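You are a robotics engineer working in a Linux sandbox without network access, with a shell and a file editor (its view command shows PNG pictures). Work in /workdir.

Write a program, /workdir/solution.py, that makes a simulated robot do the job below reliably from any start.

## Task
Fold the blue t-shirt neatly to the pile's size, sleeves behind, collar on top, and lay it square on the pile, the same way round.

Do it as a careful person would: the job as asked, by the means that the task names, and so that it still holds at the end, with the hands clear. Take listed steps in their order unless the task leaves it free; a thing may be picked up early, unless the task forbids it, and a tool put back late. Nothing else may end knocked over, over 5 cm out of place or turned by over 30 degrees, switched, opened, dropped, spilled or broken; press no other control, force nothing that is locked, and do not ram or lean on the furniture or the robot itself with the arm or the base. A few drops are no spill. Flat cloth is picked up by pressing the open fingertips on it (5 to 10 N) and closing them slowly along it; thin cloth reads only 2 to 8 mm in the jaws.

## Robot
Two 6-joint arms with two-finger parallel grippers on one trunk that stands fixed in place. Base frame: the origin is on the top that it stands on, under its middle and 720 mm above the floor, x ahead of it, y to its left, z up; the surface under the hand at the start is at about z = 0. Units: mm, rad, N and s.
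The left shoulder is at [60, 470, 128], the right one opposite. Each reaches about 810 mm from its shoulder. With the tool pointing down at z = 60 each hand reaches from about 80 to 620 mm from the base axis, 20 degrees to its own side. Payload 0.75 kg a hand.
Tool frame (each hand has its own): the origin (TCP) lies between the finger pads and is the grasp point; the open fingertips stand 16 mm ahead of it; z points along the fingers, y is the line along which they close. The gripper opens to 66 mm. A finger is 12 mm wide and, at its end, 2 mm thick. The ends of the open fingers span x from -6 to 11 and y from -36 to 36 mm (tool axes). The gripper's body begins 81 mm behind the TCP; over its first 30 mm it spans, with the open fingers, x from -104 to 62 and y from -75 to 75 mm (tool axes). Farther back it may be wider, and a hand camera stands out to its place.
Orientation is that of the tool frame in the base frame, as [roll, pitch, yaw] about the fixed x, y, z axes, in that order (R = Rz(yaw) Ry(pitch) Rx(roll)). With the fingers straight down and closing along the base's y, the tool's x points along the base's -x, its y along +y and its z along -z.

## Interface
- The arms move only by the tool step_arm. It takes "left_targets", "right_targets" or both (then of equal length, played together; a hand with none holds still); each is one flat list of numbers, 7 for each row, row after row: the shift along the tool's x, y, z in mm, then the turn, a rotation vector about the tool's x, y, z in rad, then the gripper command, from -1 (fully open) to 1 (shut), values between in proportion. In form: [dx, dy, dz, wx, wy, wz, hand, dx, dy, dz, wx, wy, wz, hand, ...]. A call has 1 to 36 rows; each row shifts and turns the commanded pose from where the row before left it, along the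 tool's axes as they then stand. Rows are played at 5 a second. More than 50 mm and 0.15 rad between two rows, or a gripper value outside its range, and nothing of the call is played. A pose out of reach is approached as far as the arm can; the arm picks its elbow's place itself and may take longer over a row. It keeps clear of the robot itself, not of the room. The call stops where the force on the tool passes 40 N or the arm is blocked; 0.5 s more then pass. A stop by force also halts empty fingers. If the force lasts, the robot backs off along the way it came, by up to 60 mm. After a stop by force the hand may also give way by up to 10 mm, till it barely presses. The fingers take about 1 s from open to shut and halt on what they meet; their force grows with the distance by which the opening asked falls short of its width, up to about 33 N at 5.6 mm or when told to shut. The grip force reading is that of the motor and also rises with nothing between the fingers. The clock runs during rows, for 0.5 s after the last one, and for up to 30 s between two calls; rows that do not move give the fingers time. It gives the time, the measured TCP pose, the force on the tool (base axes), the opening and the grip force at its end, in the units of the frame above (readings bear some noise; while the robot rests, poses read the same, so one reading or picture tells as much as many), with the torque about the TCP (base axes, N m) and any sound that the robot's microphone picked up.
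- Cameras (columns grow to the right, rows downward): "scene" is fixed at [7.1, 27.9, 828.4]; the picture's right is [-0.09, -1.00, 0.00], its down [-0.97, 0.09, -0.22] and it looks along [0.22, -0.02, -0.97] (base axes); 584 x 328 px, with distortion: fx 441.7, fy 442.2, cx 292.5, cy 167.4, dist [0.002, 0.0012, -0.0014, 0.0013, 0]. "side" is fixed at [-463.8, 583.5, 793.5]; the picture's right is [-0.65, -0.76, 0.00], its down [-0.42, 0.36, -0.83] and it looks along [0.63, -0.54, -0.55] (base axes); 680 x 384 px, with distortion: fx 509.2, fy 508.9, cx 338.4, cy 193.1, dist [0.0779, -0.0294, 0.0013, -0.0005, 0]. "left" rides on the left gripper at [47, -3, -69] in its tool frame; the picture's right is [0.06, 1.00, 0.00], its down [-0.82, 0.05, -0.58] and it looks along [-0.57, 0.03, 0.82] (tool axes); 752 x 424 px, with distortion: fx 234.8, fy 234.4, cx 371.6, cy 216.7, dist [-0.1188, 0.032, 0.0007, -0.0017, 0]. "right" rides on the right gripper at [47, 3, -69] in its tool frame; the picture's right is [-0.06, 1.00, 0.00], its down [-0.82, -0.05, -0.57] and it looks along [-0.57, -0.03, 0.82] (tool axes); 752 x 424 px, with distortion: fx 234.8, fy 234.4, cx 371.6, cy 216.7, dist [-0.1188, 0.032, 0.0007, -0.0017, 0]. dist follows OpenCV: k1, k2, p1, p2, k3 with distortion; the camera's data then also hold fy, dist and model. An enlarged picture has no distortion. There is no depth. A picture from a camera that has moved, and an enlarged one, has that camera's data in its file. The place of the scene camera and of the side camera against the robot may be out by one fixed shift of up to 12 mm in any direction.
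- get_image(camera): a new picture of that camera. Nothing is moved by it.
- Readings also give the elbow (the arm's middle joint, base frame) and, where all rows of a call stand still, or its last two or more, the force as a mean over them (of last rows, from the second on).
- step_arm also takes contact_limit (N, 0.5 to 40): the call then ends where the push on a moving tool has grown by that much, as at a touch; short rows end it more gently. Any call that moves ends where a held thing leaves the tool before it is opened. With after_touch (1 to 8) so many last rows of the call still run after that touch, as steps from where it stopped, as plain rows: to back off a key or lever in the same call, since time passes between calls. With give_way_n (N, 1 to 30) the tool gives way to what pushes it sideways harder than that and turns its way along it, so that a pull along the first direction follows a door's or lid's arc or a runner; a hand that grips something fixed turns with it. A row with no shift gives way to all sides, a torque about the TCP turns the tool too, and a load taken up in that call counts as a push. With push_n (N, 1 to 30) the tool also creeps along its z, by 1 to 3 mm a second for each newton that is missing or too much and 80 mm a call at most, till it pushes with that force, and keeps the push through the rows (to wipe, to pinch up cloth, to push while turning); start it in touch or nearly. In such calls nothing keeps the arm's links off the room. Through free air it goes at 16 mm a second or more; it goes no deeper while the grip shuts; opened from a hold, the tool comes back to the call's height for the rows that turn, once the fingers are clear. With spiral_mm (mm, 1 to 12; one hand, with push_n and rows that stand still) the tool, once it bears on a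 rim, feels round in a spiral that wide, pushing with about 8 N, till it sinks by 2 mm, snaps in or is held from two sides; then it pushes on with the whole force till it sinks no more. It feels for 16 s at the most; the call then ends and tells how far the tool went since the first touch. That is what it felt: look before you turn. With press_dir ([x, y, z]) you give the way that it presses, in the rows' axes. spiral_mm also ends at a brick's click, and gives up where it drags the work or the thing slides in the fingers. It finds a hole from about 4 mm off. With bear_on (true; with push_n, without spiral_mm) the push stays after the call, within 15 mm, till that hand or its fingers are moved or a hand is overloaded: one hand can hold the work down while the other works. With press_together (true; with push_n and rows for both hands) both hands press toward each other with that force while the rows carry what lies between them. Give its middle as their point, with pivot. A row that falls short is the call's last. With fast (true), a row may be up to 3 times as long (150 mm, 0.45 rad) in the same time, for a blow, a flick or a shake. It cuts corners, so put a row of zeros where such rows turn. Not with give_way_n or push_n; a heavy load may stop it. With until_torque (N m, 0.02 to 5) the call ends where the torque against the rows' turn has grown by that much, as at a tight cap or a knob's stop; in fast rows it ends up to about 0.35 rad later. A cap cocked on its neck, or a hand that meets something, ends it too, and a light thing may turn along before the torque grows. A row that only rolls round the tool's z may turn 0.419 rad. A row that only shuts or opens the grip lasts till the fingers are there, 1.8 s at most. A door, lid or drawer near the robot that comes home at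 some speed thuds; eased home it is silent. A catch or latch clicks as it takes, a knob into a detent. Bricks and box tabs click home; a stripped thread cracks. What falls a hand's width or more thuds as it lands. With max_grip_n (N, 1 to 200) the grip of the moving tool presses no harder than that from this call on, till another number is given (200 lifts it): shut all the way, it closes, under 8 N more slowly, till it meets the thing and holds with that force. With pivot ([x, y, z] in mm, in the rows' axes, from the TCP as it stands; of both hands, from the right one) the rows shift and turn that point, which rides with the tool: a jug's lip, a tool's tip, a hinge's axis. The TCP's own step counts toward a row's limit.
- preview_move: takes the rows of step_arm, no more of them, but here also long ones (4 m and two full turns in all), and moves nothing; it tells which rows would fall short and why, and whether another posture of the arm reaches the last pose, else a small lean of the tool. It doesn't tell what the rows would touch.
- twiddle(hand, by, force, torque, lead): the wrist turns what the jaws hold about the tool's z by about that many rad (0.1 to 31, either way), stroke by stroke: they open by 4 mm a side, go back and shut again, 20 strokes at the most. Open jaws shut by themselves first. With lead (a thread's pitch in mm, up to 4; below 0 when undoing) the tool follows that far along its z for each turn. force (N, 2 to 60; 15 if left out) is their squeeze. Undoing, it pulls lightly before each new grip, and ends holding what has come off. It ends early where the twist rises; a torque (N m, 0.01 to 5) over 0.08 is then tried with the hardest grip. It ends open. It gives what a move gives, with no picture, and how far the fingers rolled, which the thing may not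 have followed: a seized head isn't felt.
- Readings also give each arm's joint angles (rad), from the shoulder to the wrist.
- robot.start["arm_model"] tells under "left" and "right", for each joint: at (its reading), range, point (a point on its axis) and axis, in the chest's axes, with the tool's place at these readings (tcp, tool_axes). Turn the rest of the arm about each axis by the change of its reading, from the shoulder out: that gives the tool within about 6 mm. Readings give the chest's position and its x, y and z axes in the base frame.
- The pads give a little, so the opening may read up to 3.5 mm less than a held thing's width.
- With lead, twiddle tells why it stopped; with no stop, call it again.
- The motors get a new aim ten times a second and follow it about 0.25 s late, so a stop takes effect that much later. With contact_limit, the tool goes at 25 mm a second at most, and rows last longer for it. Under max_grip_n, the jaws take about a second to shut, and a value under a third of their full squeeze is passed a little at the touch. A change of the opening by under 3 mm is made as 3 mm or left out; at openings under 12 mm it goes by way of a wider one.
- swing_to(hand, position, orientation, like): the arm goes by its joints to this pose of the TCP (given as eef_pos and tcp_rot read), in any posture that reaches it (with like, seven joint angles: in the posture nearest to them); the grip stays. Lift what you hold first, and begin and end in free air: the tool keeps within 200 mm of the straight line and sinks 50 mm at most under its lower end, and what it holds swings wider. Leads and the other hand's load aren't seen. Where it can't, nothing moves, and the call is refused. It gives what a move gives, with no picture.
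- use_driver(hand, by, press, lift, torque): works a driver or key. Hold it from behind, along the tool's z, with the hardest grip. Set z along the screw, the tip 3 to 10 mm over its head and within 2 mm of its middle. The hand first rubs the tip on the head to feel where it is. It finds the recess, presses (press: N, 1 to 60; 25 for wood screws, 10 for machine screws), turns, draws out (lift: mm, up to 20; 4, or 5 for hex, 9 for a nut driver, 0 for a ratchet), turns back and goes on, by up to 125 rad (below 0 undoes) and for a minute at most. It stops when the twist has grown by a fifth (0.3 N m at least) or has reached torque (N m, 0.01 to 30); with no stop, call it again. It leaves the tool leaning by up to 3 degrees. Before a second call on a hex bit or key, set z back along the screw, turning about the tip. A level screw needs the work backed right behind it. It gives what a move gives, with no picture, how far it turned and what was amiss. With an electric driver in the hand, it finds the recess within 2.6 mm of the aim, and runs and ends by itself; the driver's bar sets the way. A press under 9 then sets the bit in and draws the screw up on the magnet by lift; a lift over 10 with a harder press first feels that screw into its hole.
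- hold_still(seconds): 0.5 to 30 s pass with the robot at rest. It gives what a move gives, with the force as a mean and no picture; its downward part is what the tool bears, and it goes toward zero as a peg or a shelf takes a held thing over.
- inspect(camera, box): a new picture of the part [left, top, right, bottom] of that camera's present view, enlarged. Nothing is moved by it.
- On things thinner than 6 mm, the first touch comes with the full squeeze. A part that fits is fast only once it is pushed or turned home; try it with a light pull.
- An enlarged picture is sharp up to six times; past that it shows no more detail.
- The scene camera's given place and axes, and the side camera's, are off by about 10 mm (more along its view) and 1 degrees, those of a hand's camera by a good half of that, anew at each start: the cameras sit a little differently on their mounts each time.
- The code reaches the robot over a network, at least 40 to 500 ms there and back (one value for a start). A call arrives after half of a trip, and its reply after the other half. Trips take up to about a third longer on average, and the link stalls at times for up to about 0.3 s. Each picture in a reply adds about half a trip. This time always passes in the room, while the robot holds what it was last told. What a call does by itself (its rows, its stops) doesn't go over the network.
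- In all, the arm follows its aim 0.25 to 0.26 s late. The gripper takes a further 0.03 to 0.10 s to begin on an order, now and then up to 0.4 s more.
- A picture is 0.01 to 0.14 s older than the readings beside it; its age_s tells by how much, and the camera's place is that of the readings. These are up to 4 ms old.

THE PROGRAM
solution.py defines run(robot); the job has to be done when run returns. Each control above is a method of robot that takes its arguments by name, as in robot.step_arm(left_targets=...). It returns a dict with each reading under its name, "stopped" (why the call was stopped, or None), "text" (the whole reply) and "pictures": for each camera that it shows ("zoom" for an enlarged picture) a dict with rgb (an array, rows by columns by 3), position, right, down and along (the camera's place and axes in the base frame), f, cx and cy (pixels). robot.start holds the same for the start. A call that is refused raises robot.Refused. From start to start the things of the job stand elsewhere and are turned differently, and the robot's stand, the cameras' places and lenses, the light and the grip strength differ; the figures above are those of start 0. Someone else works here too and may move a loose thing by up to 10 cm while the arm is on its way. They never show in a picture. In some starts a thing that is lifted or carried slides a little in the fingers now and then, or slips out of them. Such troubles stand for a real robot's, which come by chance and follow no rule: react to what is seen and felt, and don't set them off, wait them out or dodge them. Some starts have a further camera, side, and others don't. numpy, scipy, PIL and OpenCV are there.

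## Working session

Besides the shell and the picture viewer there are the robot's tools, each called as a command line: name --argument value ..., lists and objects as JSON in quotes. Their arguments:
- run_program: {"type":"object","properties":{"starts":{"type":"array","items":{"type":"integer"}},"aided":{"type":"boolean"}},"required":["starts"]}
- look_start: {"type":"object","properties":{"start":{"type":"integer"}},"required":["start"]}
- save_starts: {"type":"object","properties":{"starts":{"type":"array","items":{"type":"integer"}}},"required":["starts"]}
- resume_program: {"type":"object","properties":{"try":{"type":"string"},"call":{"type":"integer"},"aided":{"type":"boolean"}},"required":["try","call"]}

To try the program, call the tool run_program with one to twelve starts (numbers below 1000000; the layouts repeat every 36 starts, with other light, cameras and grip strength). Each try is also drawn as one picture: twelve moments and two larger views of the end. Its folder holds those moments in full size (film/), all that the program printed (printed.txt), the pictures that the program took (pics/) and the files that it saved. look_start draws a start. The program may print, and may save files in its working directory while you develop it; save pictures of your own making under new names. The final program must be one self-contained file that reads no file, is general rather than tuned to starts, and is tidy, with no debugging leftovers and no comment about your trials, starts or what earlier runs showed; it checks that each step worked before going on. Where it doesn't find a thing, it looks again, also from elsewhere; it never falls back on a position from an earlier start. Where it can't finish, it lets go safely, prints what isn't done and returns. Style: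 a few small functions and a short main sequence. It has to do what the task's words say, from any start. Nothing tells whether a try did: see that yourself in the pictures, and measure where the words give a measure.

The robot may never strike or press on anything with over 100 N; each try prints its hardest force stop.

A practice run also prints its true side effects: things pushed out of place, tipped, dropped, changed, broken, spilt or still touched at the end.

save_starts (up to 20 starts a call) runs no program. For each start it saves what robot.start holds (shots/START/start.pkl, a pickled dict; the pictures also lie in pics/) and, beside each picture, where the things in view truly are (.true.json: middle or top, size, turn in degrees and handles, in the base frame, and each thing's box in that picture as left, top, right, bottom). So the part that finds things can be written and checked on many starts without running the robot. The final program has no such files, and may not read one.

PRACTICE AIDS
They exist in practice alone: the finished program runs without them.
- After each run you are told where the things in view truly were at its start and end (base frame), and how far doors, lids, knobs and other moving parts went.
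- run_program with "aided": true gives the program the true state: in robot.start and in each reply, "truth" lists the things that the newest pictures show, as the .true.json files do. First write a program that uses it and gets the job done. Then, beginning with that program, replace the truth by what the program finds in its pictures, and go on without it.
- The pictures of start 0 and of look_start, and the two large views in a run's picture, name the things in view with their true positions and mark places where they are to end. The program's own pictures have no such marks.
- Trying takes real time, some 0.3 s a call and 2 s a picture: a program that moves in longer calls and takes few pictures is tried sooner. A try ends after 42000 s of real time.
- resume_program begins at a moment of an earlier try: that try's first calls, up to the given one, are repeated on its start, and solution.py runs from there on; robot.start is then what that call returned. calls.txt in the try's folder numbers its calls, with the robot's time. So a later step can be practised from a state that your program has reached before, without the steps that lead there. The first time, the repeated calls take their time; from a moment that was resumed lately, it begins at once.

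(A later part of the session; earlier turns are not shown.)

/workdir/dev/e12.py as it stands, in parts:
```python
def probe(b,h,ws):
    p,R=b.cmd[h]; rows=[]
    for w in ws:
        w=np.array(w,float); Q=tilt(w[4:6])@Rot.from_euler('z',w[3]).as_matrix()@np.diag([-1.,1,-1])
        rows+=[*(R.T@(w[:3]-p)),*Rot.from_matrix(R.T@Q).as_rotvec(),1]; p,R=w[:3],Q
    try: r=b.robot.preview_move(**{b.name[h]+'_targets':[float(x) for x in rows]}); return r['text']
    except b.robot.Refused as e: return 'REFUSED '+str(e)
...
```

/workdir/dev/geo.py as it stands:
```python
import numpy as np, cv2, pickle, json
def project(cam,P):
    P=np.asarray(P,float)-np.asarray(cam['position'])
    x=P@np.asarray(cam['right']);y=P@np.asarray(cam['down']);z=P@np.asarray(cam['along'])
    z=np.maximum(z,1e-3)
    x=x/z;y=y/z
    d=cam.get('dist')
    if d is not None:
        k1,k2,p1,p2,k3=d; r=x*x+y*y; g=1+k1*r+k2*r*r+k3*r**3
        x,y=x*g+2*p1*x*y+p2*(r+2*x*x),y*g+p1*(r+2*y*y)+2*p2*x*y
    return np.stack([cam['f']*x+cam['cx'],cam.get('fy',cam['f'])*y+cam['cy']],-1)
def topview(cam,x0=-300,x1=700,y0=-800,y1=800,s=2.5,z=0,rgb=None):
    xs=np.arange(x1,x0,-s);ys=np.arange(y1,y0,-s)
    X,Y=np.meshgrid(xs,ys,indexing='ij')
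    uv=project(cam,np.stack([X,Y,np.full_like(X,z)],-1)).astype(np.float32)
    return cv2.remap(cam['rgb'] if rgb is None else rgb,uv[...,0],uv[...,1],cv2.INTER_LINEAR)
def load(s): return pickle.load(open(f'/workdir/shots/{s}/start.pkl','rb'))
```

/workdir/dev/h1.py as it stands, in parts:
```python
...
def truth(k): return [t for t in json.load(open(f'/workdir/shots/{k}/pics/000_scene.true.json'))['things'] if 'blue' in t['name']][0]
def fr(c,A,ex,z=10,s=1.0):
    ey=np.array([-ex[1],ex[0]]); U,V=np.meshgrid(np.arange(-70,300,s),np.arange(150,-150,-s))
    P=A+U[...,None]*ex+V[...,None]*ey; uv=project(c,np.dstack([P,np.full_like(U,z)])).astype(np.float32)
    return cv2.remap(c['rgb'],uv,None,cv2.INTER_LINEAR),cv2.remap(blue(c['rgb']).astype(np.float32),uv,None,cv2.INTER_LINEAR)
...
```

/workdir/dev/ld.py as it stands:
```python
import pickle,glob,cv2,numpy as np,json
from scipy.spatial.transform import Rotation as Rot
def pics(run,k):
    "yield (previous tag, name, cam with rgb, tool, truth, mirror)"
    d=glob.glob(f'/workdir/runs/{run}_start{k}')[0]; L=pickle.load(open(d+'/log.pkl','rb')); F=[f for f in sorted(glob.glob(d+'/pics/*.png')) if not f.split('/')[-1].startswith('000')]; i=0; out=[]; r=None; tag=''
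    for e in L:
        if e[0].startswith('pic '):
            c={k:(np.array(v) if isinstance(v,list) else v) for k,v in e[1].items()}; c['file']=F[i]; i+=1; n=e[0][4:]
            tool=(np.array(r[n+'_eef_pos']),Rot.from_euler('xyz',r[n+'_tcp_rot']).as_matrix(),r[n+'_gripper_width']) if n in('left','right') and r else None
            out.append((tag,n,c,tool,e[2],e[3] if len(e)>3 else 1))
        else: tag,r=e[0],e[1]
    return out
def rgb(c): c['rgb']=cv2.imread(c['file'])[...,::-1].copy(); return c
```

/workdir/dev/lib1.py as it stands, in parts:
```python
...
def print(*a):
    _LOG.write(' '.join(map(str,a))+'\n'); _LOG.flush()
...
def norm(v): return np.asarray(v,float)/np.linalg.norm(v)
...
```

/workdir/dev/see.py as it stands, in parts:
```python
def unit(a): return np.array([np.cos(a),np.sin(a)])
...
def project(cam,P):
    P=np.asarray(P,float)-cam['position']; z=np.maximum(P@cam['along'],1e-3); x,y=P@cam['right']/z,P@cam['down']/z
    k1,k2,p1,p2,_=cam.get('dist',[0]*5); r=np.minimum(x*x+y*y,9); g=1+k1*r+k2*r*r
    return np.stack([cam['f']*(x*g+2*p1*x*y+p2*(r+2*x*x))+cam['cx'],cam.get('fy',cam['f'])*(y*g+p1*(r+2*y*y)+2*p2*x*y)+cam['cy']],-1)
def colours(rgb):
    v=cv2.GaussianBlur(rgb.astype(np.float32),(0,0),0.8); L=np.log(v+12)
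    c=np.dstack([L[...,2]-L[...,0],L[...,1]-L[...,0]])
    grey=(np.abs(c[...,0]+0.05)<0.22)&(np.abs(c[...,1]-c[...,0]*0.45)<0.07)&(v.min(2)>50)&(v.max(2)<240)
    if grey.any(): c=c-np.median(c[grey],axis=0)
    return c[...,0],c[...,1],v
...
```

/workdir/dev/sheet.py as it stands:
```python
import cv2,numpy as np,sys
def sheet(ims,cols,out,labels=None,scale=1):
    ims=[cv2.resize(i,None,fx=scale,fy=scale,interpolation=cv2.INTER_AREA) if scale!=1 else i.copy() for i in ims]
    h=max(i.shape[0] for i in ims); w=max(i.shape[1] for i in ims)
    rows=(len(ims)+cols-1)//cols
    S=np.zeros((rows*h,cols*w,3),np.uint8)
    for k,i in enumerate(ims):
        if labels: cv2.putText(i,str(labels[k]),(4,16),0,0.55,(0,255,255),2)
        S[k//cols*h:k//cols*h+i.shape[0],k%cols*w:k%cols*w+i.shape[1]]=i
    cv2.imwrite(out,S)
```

View /workdir/view/a.png

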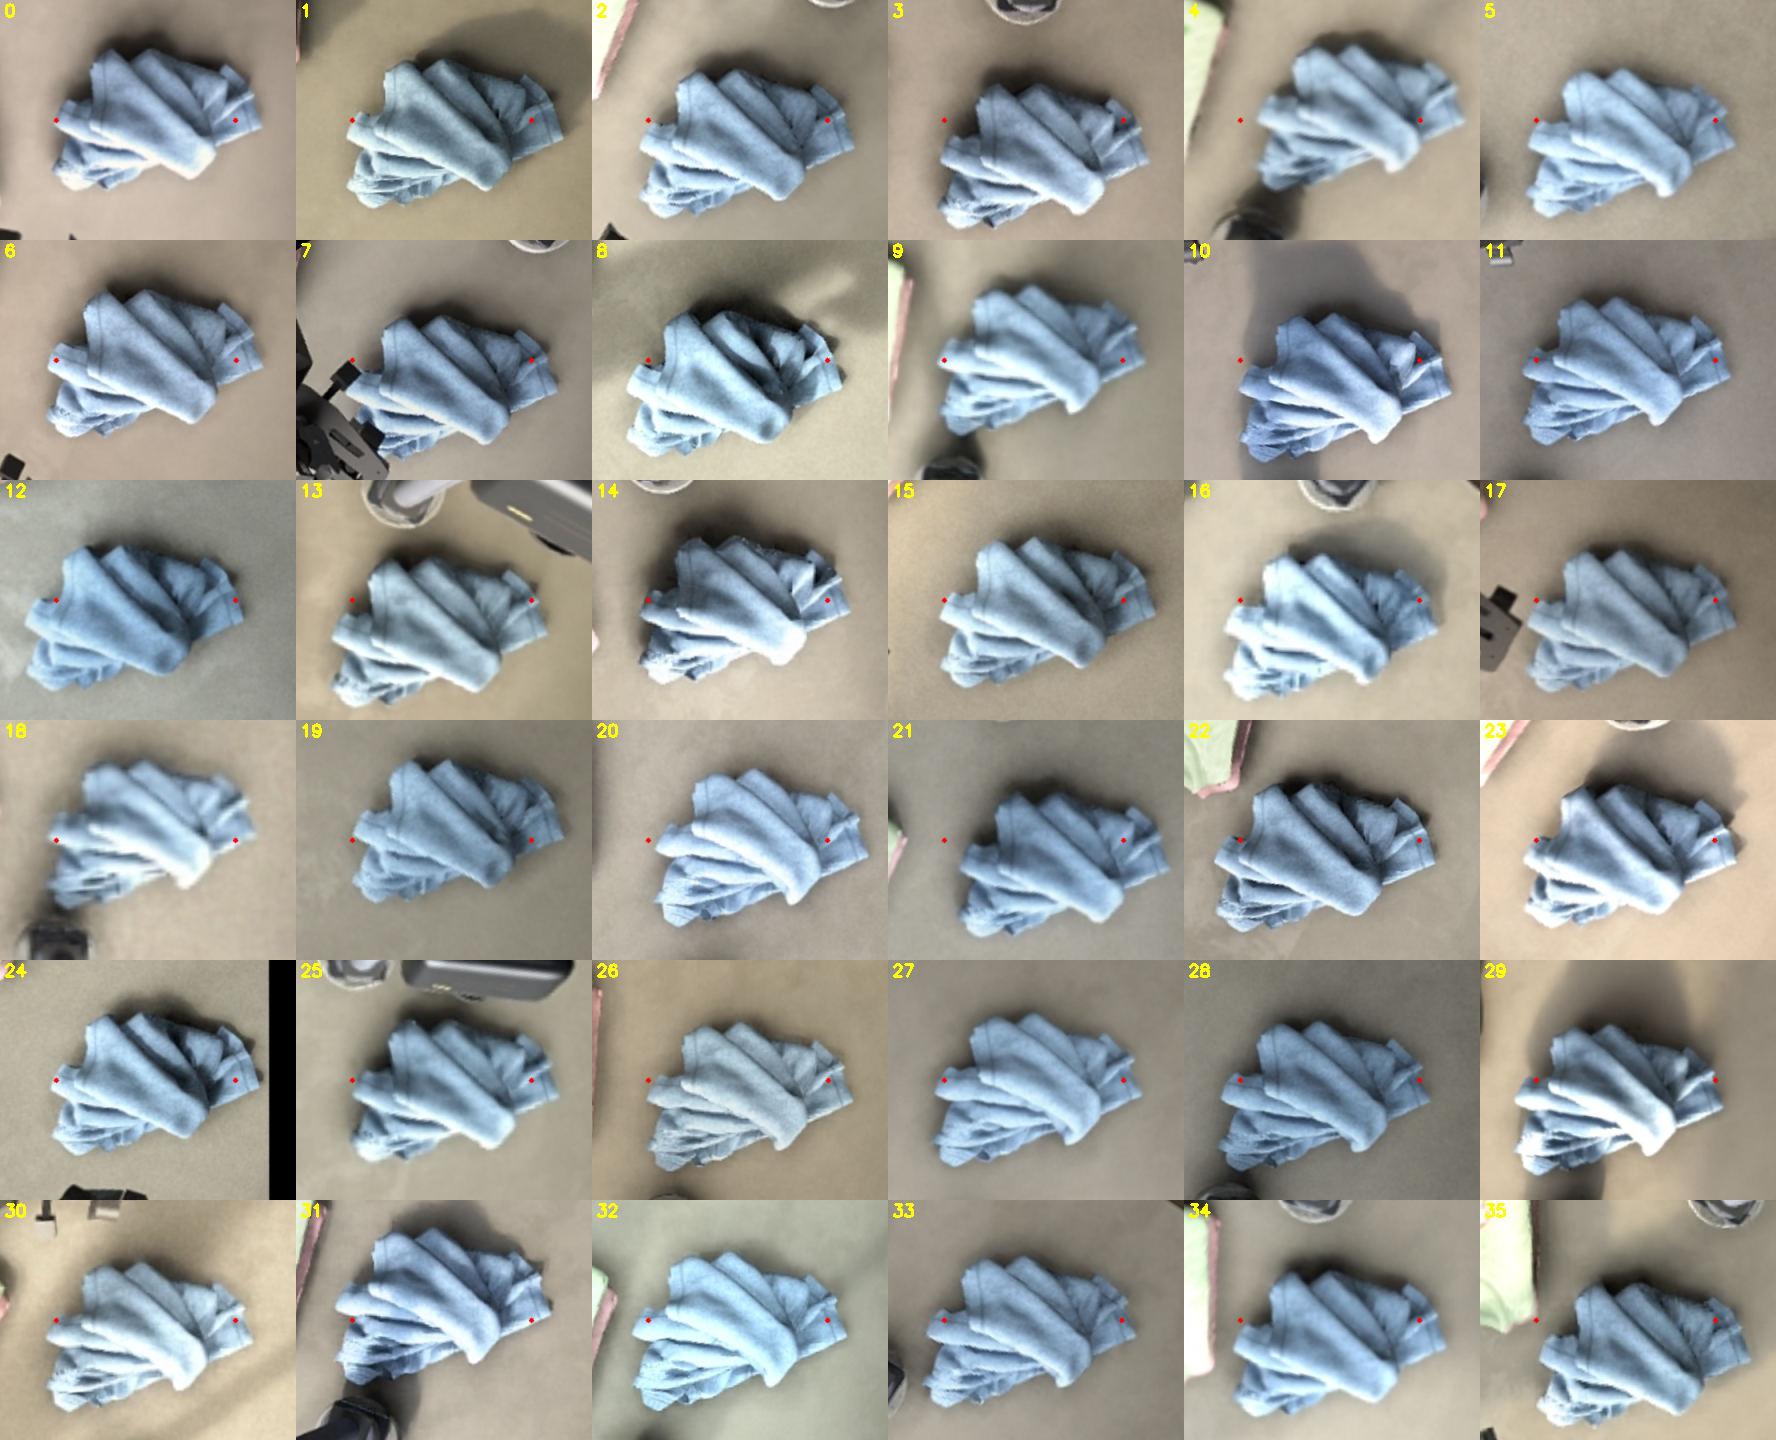

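```bash
cd /workdir/dev; cat > h2.py <<'E'
from h1 import *
Ms=[]
for k in range(36):
    t=truth(k); A,B=np.array(t['own_corners'][2:])[:,:2]; ex=(B-A)/np.linalg.norm(B-A)
    Ms.append(fr(load(k)['pictures']['scene'],A,ex,z=12)[1])
ref=Ms[0]; sh=[]
for it in range(2):
    sh=[]; al=[]
    for m in Ms:
        S=cv2.matchTemplate(np.pad(m*2-1,45,constant_values=-1),ref*2-1,cv2.TM_CCORR); at=np.array(cv2.minMaxLoc(S)[3])-45; sh.append(at)
    sh=np.array(sh,float); sh-=sh.mean(0)
    ref=np.mean([cv2.warpAffine(m,np.float32([[1,0,-s[0]],[0,1,-s[1]]]),m.shape[::-1]) for m,s in zip(Ms,sh)],0)
print(sh.std(0),np.abs(sh).max(0))
c=max(cv2.findContours((ref>0.5).astype(np.uint8),0,1)[0],key=len); P=cv2.approxPolyDP(c,2.6,True)[:,0]
print([(int(x-70),int(150-y)) for x,y in P])
im=cv2.cvtColor((ref*255).astype(np.uint8),cv2.COLOR_GRAY2BGR); cv2.polylines(im,[P],True,(0,0,255))
for p in[(8,-14),(230,-10)]: cv2.circle(im,(p[0]+70,150-p[1]),3,(0,255,0),-1)
cv2.imwrite('/workdir/view/a.png',cv2.resize(im,None,fx=2,fy=2))
E
python3 h2.py; for k in 0 2 3 8 7 17 4 20 26 10 31; do echo == $k; grep -E "target|fit|cross|strip" ../runs/012_start$k/log.txt | tr -s ' ' | tr '\n' ';' | cut -c1-700; echo; done
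```

```text
[11.65475582 14.60305545] [29.         34.02777778]
[(238, 22), (208, 51), (195, 46), (148, 56), (112, 73), (85, 61), (66, 70), (56, 68), (38, 52), (37, 13), (25, 5), (5, 4), (-6, -14), (-6, -21), (8, -29), (11, -38), (-7, -83), (5, -99), (17, -107), (44, -97), (61, -103), (75, -94), (94, -89), (109, -77), (133, -69), (147, -74), (158, -84), (165, -83), (189, -60), (196, -46), (249, -22)]
== 0
 fit 0.97 moved [2. 8.] turn 0; fit 0.96 moved [-1. 1.] turn 0; fit 0.85 moved [-3. -1.] turn 0; target [174.2 42.3] off guess [-2. 8.]; cross -1; fit 0.96 moved [-48. -4.] turn -15; fit 0.97 moved [ 7. -1.] turn 3; fit 0.98 moved [-5. 3.] turn 0; target [207.2 33.4] off guess [-39.8 3.4]; cross -0; cross -0; cross -0; strip at [360. -90.]; strip [[-22.0, 409.0], [38.0, 418.0], [3.0, 75.0], [58.0, 75.0], [22.0, -8.0]]; cross [1, 1];

== 2
 fit 0.97 moved [-4. 10.] turn 0; fit 0.98 moved [-1. -1.] turn 0; fit 0.84 moved [ 1. -1.] turn 0; target [191.2 83.8] off guess [-4. 8.]; cross -0; fit 0.97 moved [-70. 14.] turn -15; fit 0.97 moved [ 5. -5.] turn 0; fit 0.96 moved [ 1. -1.] turn 0; target [191. 44.6] off guess [-56. 14.6]; cross -0; strip at [ 360. -100.]; strip [[-36.0, 429.0], [56.0, 418.0], [-42.0, 79.0], [56.0, 104.0], [-17.0, 4.0]]; cross [1, 0];

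== 3
 fit 0.97 moved [-6. -4.] turn 6; fit 0.95 moved [ 3. -1.] turn 3; fit 0.83 moved [ 1. -3.] turn 0; target [165.7 35.6] off guess [-7. -6.1]; cross -1; fit 0.98 moved [-42. 6.] turn -12; fit 0.98 moved [ 3. -1.] turn 3; fit 0.98 moved [-1. 1.] turn 0; target [211.6 40.2] off guess [-35.4 10.2]; cross -1; strip at [ 360. -100.]; strip [[-9.0, 405.0], [59.0, 423.0], [-19.0, 71.0], [79.0, 76.0], [18.0, -7.0]]; cross [1, 1];

== 8
 fit 0.97 moved [14. 2.] turn 0; fit 0.97 moved [-3. 1.] turn 0; fit 0.87 moved [-5. -1.] turn 0; target [179.1 33. ] off guess [6. 2.]; cross -0; fit 0.97 moved [44. -4.] turn 9; fit 0.97 moved [-3. 5.] turn 0; fit 0.97 moved [1. 1.] turn 0; target [285.1 27.1] off guess [38.1 -2.9]; cross -1; strip at [360. -75.]; strip [[-22.0, 388.0], [49.0, 427.0], [-32.0, 135.0], [-28.0, 55.0], [96.0, 17.0]]; cross [0, 1];

== 7
 fit 0.79 moved [-8. -8.] turn -3; fit 0.90 moved [-1. 1.] turn 3; fit 0.63 moved [ 3. -1.] turn 0; target [177.5 66. ] off guess [-6. -8.]; cross -0; fit 0.97 moved [-72. 24.] turn -18; fit 0.96 moved [ 3. -3.] turn 0; fit 0.94 moved [ 7. -5.] turn 0; target [194.8 53.6] off guess [-52.2 23.6]; cross -0; strip at [ 360. -100.]; strip [[-32.0, 422.0], [77.0, 414.0], [-23.0, 85.0], [54.0, 120.0], [-10.0, 4.0]]; cross [2, 1];

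== 17
 fit 0.98 moved [-6. -4.] turn 6; fit 0.96 moved [1. 1.] turn 0; fit 0.83 moved [1. 1.] turn 0; target [167.4 38.4] off guess [-7.3 -0.7]; cross -1; fit 0.97 moved [-68. 10.] turn -15; fit 0.96 moved [5. 1.] turn 0; fit 0.96 moved [ 3. -1.] turn 0; target [195. 46.6] off guess [-52. 16.6]; cross -1; strip at [360. -60.]; strip [[-34.0, 420.0], [42.0, 428.0], [-44.0, 78.0], [56.0, 99.0], [9.0, 7.0]]; cross [1, 3];

== 4
 fit 0.91 moved [ 24. -24.] turn 0; fit 0.86 moved [-1. 1.] turn 0; fit 0.74 moved [-1. 5.] turn 0; target [311.3 -45.5] off guess [ 22. -18.]; cross 1; fit 0.90 moved [38. -4.] turn 18; fit 0.88 moved [-9. -7.] turn -6; fit 0.90 moved [-1. -1.] turn 0; target [ 338.8 -176.6] off guess [21.8 -6.6]; cross -1; strip at [ 310. -329.1]; strip [[25.0, 410.0], [-24.0, 403.0], [56.0, 83.0], [-22.0, 94.0], [21.0, -6.0]]; cross [1, 1];

== 20
 fit 0.72 moved [14. 12.] turn -36; fit 0.72 moved [-3. -5.] turn -9; fit 0.57 moved [-5. -1.] turn 0; target [281.9 210.5] off guess [29.7 -5.2]; cross -1; fit 0.31 moved [-68. 76.] turn -24; fit 0.10 moved [-27. 27.] turn -9; fit 0.18 moved [-11. 13.] turn 0; target [221. -74.2] off guess [-96. 95.8]; cross 0; cross -0; cross -1;

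== 26
 fit 0.90 moved [ -2. -12.] turn -12; fit 0.89 moved [3. 1.] turn 0; fit 0.81 moved [5. 5.] turn 0; target [281.9 -28.4] off guess [13.2 -6.1]; cross 0; fit 0.95 moved [14. 10.] turn 18; fit 0.94 moved [ 7. -1.] turn 3; fit 0.93 moved [ 1. -3.] turn 0; target [ 327.4 -155.4] off guess [10.4 14.6]; cross -1; strip at [ 310. -369.9]; strip [[23.0, 413.0], [-28.0, 403.0], [60.0, 97.0], [-36.0, 93.0], [21.0, -9.0]]; cross [1, 4];

== 10
 fit 0.93 moved [ -2. -20.] turn -9; fit 0.93 moved [1. 1.] turn 0; fit 0.80 moved [-1. 1.] turn 0; target [269.4 -74.4] off guess [ 3.3 -17.4]; cross 6; fit 0.92 moved [54. 0.] turn 27; fit 0.94 moved [ 3. -5.] turn 0; fit 0.96 moved [-3. -3.] turn 0; target [ 355.6 -167.8] off guess [38.6 2.2]; cross -1; strip at [ 305. -280.1]; strip [[57.0, 434.0], [-29.0, 436.0], [64.0, 110.0], [-19.0, 102.0], [3.0, 23.0]]; cross [1, 1];

== 31
 fit 0.95 moved [ -4. -18.] turn 0; fit 0.92 moved [1. 1.] turn 3; fit 0.82 moved [3. 3.] turn 0; target [294.7 -46.9] off guess [ -1.7 -14.4]; cross 1; fit 0.89 moved [-22. 2.] turn 3; fit 0.88 moved [-1. -1.] turn 0; fit 0.87 moved [ 1. -1.] turn 0; target [ 293.5 -168.5] off guess [-23.5 1.5]; cross -1; strip at [ 310. -319.1]; strip [[39.0, 432.0], [-21.0, 376.0], [3.0, 40.0], [-50.0, 99.0], [85.0, -5.0]]; cross [1, 1];
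```

View /workdir/view/a.png

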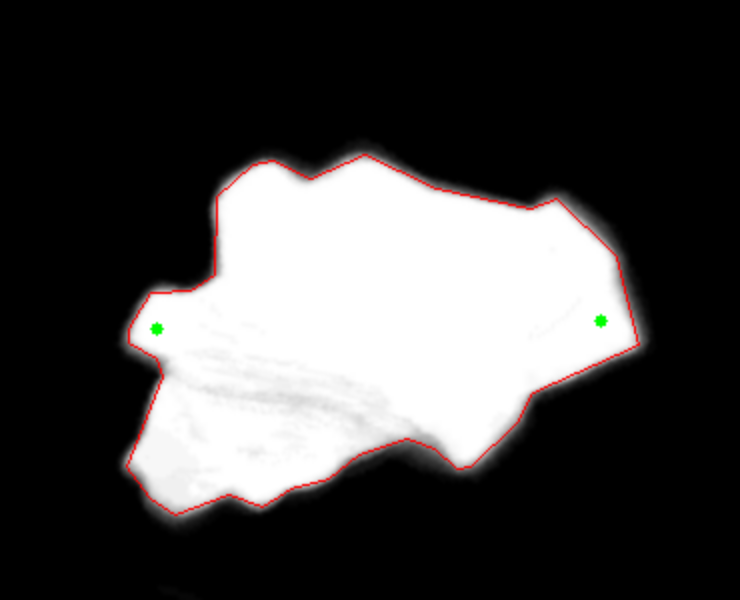

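```bash
cd /workdir/dev; cat > p1.py <<'E'
import cv2,numpy as np,pickle,json,glob
from geo import load
from sheet import sheet
exec(open('see.py').read())
def pile(k):
    for f in sorted(glob.glob(f'/workdir/shots/{k}/pics/*.true.json')):
        T=[t for t in json.load(open(f))['things'] if 'folded' in t['name'] and t['centre'][2]>25]
        if T: return np.array(T[0]['centre'][:2]),np.radians(T[0]['yaw']+90)
def fr(c,im,A,a,z=42,s=1.6):
    U,V=np.meshgrid(np.arange(150,-150,-s),np.arange(170,-170,-s))
    P=A+V[...,None]*unit(a)+U[...,None]*unit(a+np.pi/2); uv=project(c,np.dstack([P,np.full_like(U,z)])).astype(np.float32)
    return cv2.remap(im,uv,None,cv2.INTER_LINEAR)
if __name__=='__main__':
  ims=[];lab=[]
  for k in range(36):
    p=pile(k)
    if p is None: continue
    c=load(k)['pictures']['scene']; b,g,v=colours(c['rgb']); F=fr(c,np.dstack([b,g,v.min(2)]),*p)
    print(k,np.median(F[60:100,70:120].reshape(-1,3),0).round(2),np.median(fr(c,c['rgb'],*p)[60:100,70:120].reshape(-1,3),0), 'table',np.median(c['rgb'][120:220,200:400].reshape(-1,3),0))
    ims.append(fr(c,c['rgb'],*p)[...,::-1].copy()); lab.append(str(k))
  sheet(ims,9,'/workdir/view/a.png',lab)
E
python3 p1.py; python3 - <<'E'
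import pickle,glob,numpy as np
f=glob.glob('/workdir/runs/015_*/probe.pkl'); print(f)
o=pickle.load(open(f[0],'rb')); print(len(o)); print({t[-1][:150] for t in o[:40]})
E
```

```text
0 [6.0000e-02 8.0000e-02 2.1878e+02] [244. 246. 219.] table [169. 165. 161.]
1 [7.0000e-02 1.3000e-01 1.5265e+02] [177. 193. 153.] table [161. 152. 129.]
2 [1.0000e-01 6.0000e-02 2.3531e+02] [251. 254. 236.] table [163. 158. 146.]
3 [6.0000e-02 1.1000e-01 2.0635e+02] [236. 245. 206.] table [163. 156. 146.]
4 [6.0000e-02 1.1000e-01 1.8472e+02] [212. 223. 186.] table [170. 165. 148.]
5 [8.0000e-02 6.0000e-02 2.3393e+02] [252. 254. 234.] table [170. 162. 147.]
6 [6.0000e-02 1.0000e-01 2.1486e+02] [246.5 253.  215. ] table [169. 164. 154.]
7 [0. 0. 0.] [0. 0. 0.] table [140. 134. 124.]
8 [1.1000e-01 5.0000e-02 2.3741e+02] [248. 254. 238.] table [157. 159. 147.]
9 [8.0000e-02 4.0000e-02 2.3812e+02] [253. 255. 239.] table [156. 155. 143.]
10 [2.0000e-02 9.0000e-02 2.0566e+02] [219. 228. 206.] table [134. 138. 142.]
11 [6.0000e-02 1.1000e-01 1.9992e+02] [206. 224. 200.] table [133. 129. 123.]
12 [5.0000e-02 8.0000e-02 2.1002e+02] [211. 232. 212.] table [153. 161. 157.]
13 [6.0000e-02 1.0000e-01 2.0154e+02] [240. 248. 202.] table [197. 185. 160.]
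14 [1.100e-01 7.000e-02 2.359e+02] [248. 251. 236.] table [209. 199. 181.]
15 [9.0000e-02 6.0000e-02 2.2901e+02] [253. 254. 229.] table [165. 158. 141.]
16 [5.0000e-02 3.0000e-02 2.3609e+02] [253. 255. 236.] table [206. 200. 181.]
17 [5.0000e-02 1.1000e-01 1.7543e+02] [205. 213. 176.] table [125. 116. 101.]
18 [6.0000e-02 7.0000e-02 2.2196e+02] [245.5 251.  222. ] table [194. 185. 167.]
19 [5.0000e-02 1.2000e-01 1.6218e+02] [176. 195. 164.] table [156. 154. 141.]
20 [6.0000e-02 8.0000e-02 2.2868e+02] [243. 252. 229.] table [169. 164. 154.]
21 [6.0000e-02 1.0000e-01 2.0628e+02] [212.5 234.  208. ] table [149. 153. 149.]
22 [5.0000e-02 1.0000e-01 2.0148e+02] [219. 232. 202.] table [156. 157. 147.]
23 [1.4000e-01 8.0000e-02 2.4344e+02] [255. 255. 244.] table [227. 207. 183.]
24 [6.0000e-02 9.0000e-02 2.1111e+02] [229. 245. 212.] table [185. 179. 160.]
25 [5.0000e-02 1.1000e-01 1.9684e+02] [217. 237. 197.] table [180. 176. 157.]
26 [8.000e-02 9.000e-02 1.929e+02] [227. 232. 194.] table [160. 151. 129.]
27 [5.0000e-02 1.0000e-01 1.9104e+02] [203. 223. 191.] table [148. 149. 143.]
28 [0. 0. 0.] [0. 0. 0.] table [123. 123. 115.]
29 [4.0000e-02 6.0000e-02 2.2321e+02] [254. 255. 223.] table [151. 144. 131.]
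30 [1.5000e-01 6.0000e-02 2.4041e+02] [254. 254. 241.] table [199. 191. 170.]
31 [7.0000e-02 9.0000e-02 2.1713e+02] [230. 241. 218.] table [175. 169. 156.]
32 [8.0000e-02 7.0000e-02 2.3237e+02] [233. 254. 234.] table [170. 178. 165.]
34 [1.0000e-01 3.0000e-02 2.5083e+02] [255. 255. 251.] table [200. 203. 190.]
35 [4.000e-02 6.000e-02 2.195e+02] [248. 254. 220.] table [177. 171. 152.]
['/workdir/runs/015_start23/probe.pkl', '/workdir/runs/015_start5/probe.pkl', '/workdir/runs/015_start17/probe.pkl']
540
{'left hand would fall short: row 1 (row 1: the arm is stretched; short by 31.0 mm and 0.052 rad; another posture of the arm reaches the last pose)', "left hand would fall short: row 2 (row 2: the arm would meet the robot's body; short by 33.0 mm and 0.0 rad; no clear posture reaches the last pose fr", 'left hand would fall short: row 1, 2 (row 1: the arm is stretched; short by 78.0 mm and 0.087 rad; another posture of the arm reaches the last pose)', 'left hand would fall short: row 1 (row 1: the arm is stretched; short by 22.0 mm and 0.035 rad; another posture of the arm reaches the last pose)', 'left hand would fall short: row 1, 2 (row 1: the arm is stretched; short by 5.0 mm and 0.0 rad; no clear posture reaches the last pose from here; it d', "left hand would fall short: row 2 (row 2: the arm would meet the robot's body; short by 3.0 mm and 0.0 rad; another posture of the arm reaches the las", 'left hand would fall short: row 1, 2 (row 1: the arm is stretched; short by 81.0 mm and 0.105 rad; another posture of the arm reaches the last pose)', 'left hand would fall short: row 1, 2 (row 1: the arm is stretched; short by 129.0 mm and 0.122 rad; no clear posture reaches the last pose from here)', 'left hand would fall short: row 1, 2 (row 1: the arm is stretched; short by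 140.0 mm and 0.175 rad; no clear posture reaches the last pose from here)', 'left hand would fall short: row 1, 2 (row 1: the arm is stretched; short by 46.0 mm and 0.087 rad; another posture of the arm reaches the last pose)', 'left hand would fall short: row 1, 2 (row 1: the arm is stretched; short by 123.0 mm and 0.14 rad; no clear posture reaches the last pose from here)', 'left hand would fall short: row 1, 2 (row 1: the arm is stretched; short by 87.0 mm and 0.14 rad; no clear posture reaches the last pose from here; it', "left hand would fall short: row 2 (row 2: the arm would meet the robot's body; short by 19.0 mm and 0.0 rad; no clear posture reaches the last pose fr", 'left hand would fall short: row 1, 2 (row 1: the arm is stretched; short by 84.0 mm and 0.122 rad; no clear posture reaches the last pose from here; i', 'left hand would fall short: row 1, 2 (row 1: the arm is stretched; short by 76.0 mm and 0.087 rad; no clear posture reaches the last pose from here; i', 'every row is in reach', "left hand would fall short: row 2 (row 2: the arm would meet the robot's body; short by 49.0 mm and 0.0 rad; no clear posture reaches the last pose fr", 'left hand would fall short: row 1, 2 (row 1: the arm is stretched; short by 39.0 mm and 0.07 rad; another posture of the arm reaches the last pose)', 'left hand would fall short: row 1, 2 (row 1: the arm is stretched; short by 123.0 mm and 0.122 rad; no clear posture reaches the last pose from here)', 'left hand would fall short: row 1, 2 (row 1: the arm is stretched; short by 121.0 mm and 0.122 rad; no clear posture reaches the last pose from here)', 'left hand would fall short: row 1, 2 (row 1: the arm is stretched; short by 126.0 mm and 0.122 rad; no clear posture reaches the last pose from here)', 'left hand would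 fall short: row 1, 2 (row 1: the arm is stretched; short by 121.0 mm and 0.14 rad; no clear posture reaches the last pose from here)', "left hand would fall short: row 2 (row 2: the arm would meet the robot's body; short by 35.0 mm and 0.0 rad; no clear posture reaches the last pose fr", 'left hand would fall short: row 1, 2 (row 1: the arm is stretched; short by 76.0 mm and 0.07 rad; no clear posture reaches the last pose from here; it', 'left hand would fall short: row 1 (row 1: the arm is stretched; short by 20.0 mm and 0.035 rad; another posture of the arm reaches the last pose)', 'left hand would fall short: row 1, 2 (row 1: the arm is stretched; short by 91.0 mm and 0.157 rad; another posture of the arm reaches the last pose)', 'left hand would fall short: row 1, 2 (row 1: the arm is stretched; short by 134.0 mm and 0.192 rad; no clear posture reaches the last pose from here)', 'left hand would fall short: row 1, 2 (row 1: the arm is stretched; short by 80.0 mm and 0.105 rad; another posture of the arm reaches the last pose)', 'left hand would fall short: row 1, 2 (row 1: the arm is stretched; short by 14.0 mm and 0.017 rad; another posture of the arm reaches the last pose)'}
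```

View /workdir/view/a.png

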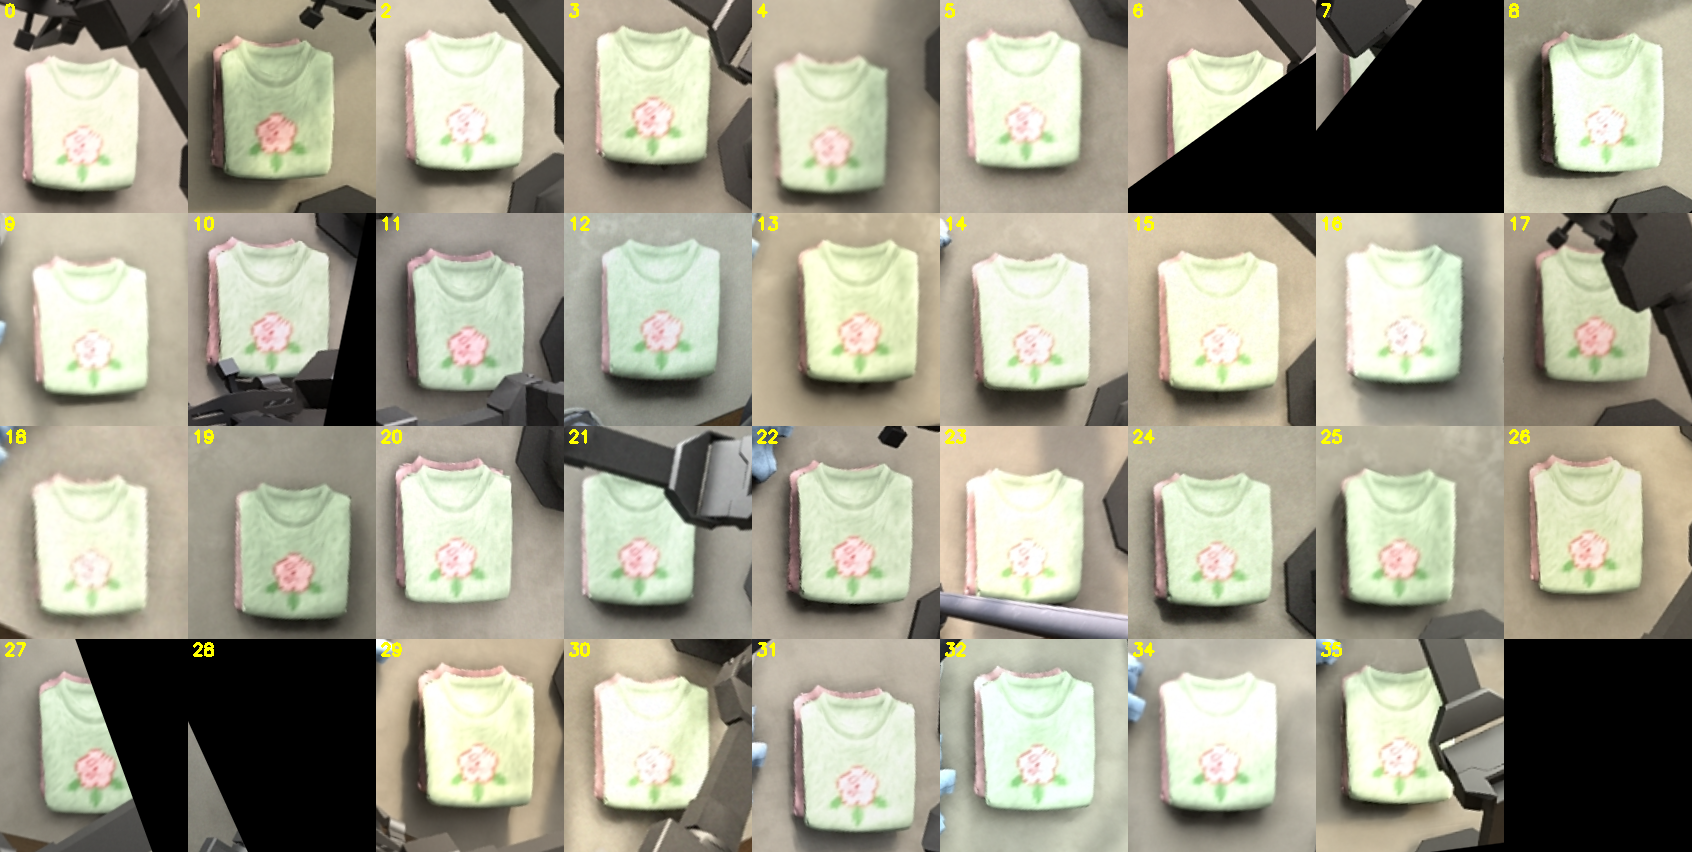

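```bash
cd /workdir/dev; cat > f1.py <<'E'
import cv2,numpy as np
from geo import load
from sheet import sheet
from scipy.spatial.transform import Rotation as Rot
exec(open('see.py').read())
ims=[];lab=[]
for k in range(0,12):
    s=load(k)
    for h in('left','right'):
        c=s['pictures'][h]; p=np.array(s[h+'_eef_pos']); R=Rot.from_euler('xyz',s[h+'_tcp_rot']).as_matrix(); im=c['rgb'][...,::-1].copy()
        for y in(-33,33):
            for x in(-6,6):
                cv2.circle(im,tuple(int(round(v)) for v in project(c,p+R@(x,y,16))),2,(0,0,255),-1)
        if k<3: print(R.T@(np.array(c['position'])-p),c['cx'],c['cy'],c['f'],c['rgb'].shape)
        ims.append(im[170:424,190:560]); lab.append(f'{k}{h}')
sheet(ims,4,'/workdir/view/a.png',lab)
E
python3 f1.py
```

```text
[ 46.90139674  -2.59376514 -68.71878467] 371.6 216.7 234.8 (424, 752, 3)
[ 46.59067651   2.98516879 -67.6886817 ] 371.6 216.7 234.8 (424, 752, 3)
[ 46.95591253  -2.51936306 -68.90576963] 371.6 216.7 234.8 (424, 752, 3)
[ 45.87861479   2.81758998 -66.29497637] 371.6 216.7 234.8 (424, 752, 3)
[ 47.1597294   -3.23455423 -68.60967557] 371.6 216.7 234.8 (424, 752, 3)
[ 46.77181244   2.73778407 -68.27922158] 371.6 216.7 234.8 (424, 752, 3)
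```

View /workdir/view/a.png

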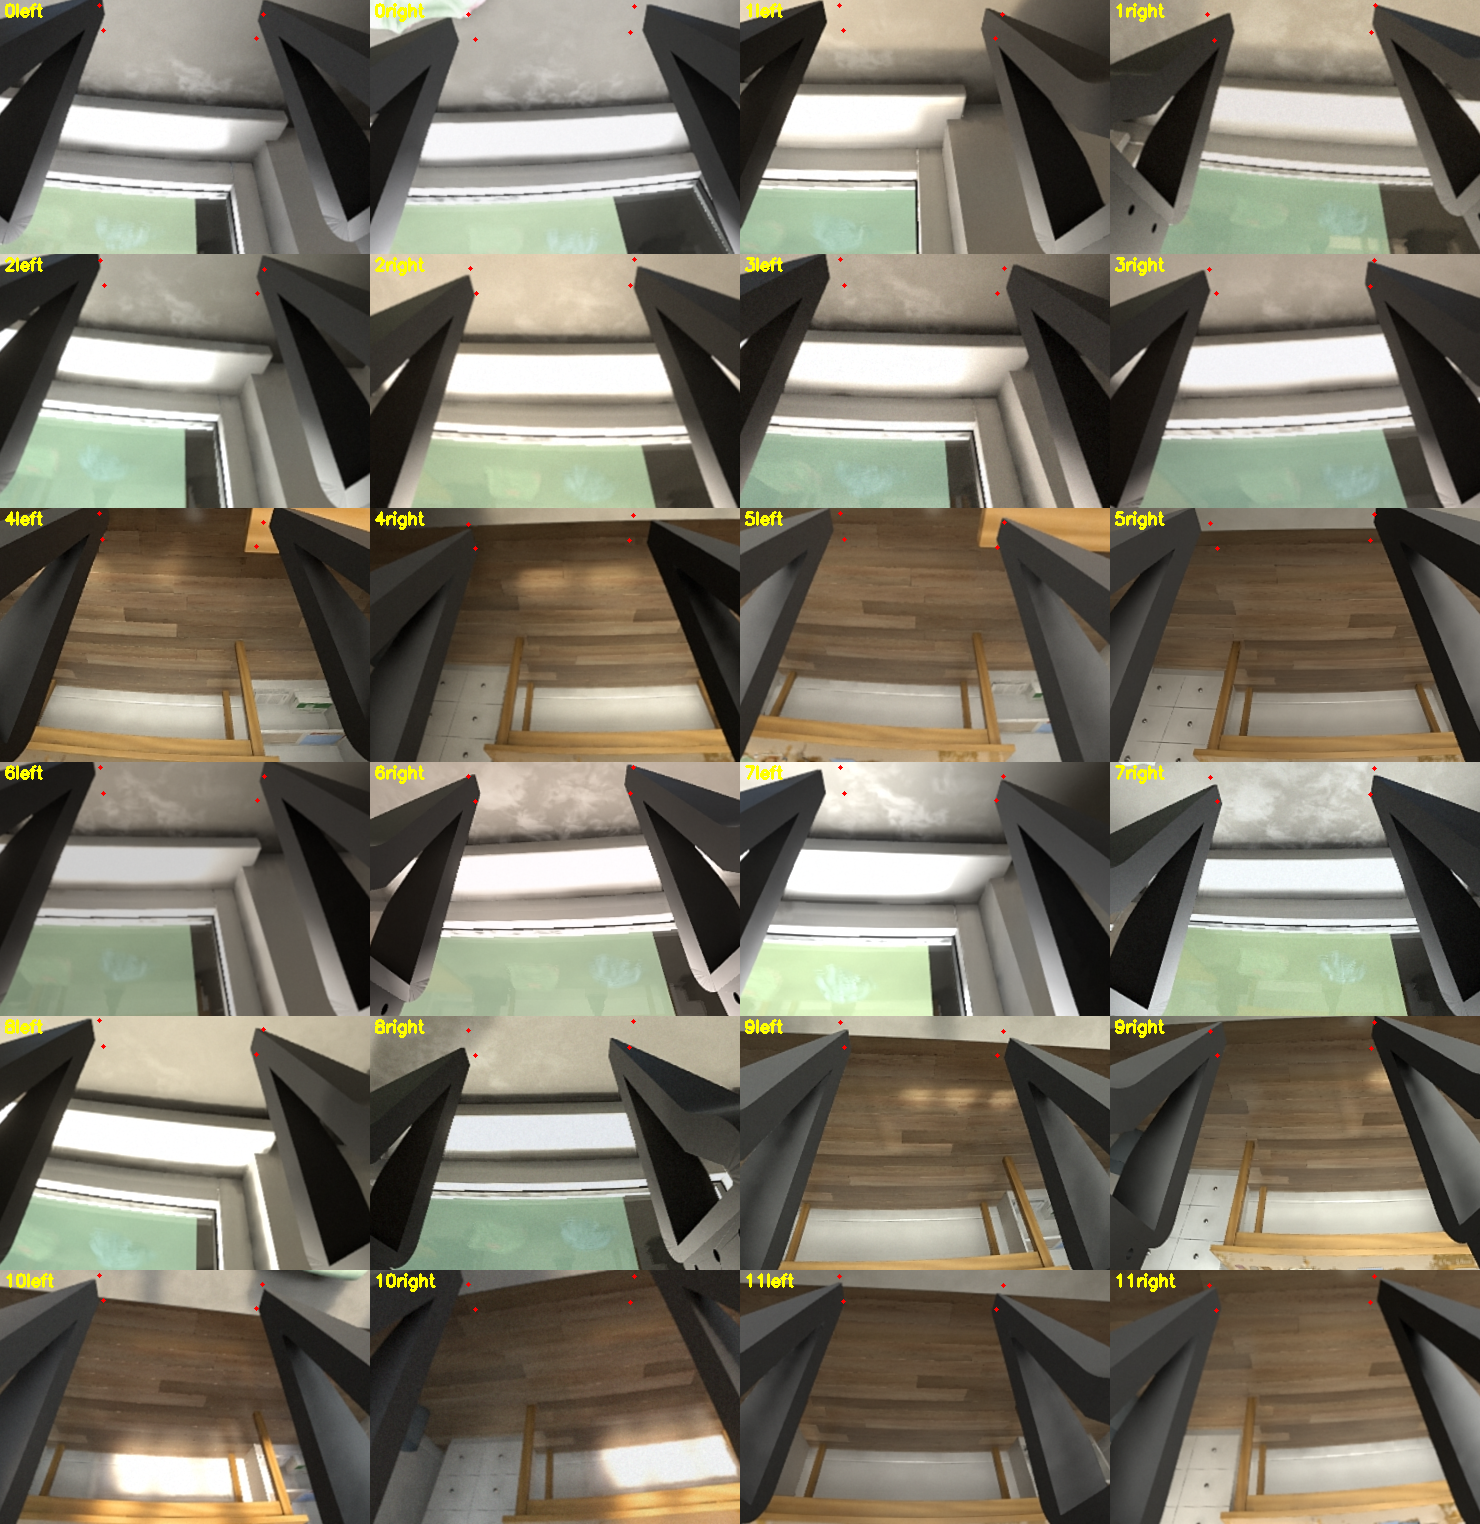

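```bash
cd /workdir/dev
python3 t5.py; for k in 0 2 3 7 17 4 26 10; do echo $k $(grep "flap off" ../runs/012_start$k/log.txt | sed 's/np.float64//g' | sed -E 's/([0-9]+)\.[0-9]+/\1/g'); done
```

```text
0 [(50, -49, 125, 174), (110, -50, 124, 175), (170, -52, 120, 172), (230, -55, 118, 173), (310, -62, 115, 178), (390, -65, 114, 180)]
2 [(50, -95, 84, 180), (110, -100, 84, 184), (170, -103, 80, 183), (230, -104, 85, 190), (310, -104, 88, 193), (390, -103, 91, 194)]
3 [(50, -95, 70, 165), (110, -98, 53, 152), (170, -102, 53, 155), (230, -108, 57, 165), (310, -109, 60, 170), (390, -109, 71, 180)]
7 [(50, -97, 76, 174), (110, -102, 74, 176), (170, -104, 71, 176), (230, -113, 76, 189), (310, -114, 85, 199), (390, -109, 82, 191)]
17 [(50, -82, 91, 173), (110, -91, 83, 174), (170, -95, 69, 164), (230, -101, 63, 164), (310, -101, 69, 171), (390, -98, 85, 184)]
4 [(50, -41, 123, 165), (110, -47, 107, 154), (170, -50, 103, 153), (230, -50, 111, 162), (310, -50, 115, 165), (390, -32, 117, 150)]
26 [(50, -72, 97, 170), (110, -77, 89, 166), (170, -77, 83, 160), (230, -77, 77, 155), (310, -78, 81, 160), (390, -79, 87, 167)]
10 [(50, -94, 89, 183), (110, -95, 85, 181), (170, -95, 79, 174), (230, -91, 69, 161), (310, -97, 68, 166), (390, -94, 76, 171)]
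0 flap off {'N': (-19), 'F': (-31)} v -15 -18
2 flap off {'N': (-14), 'F': (-16)} v 6 2
3 flap off {'N': (-3), 'F': (-29)} v -12 -16
7 flap off {'N': (-6), 'F': (-15)} v 2 21
17 flap off {'N': (-14), 'F': (-25)} v 2 0
4 flap off {'N': (-23), 'F': (-34)} v -17 -12
26 flap off {'N': (-50), 'F': (-39)} v -22 -9
10 flap off {'N': (-44), 'F': (-9)} v 4 5
```

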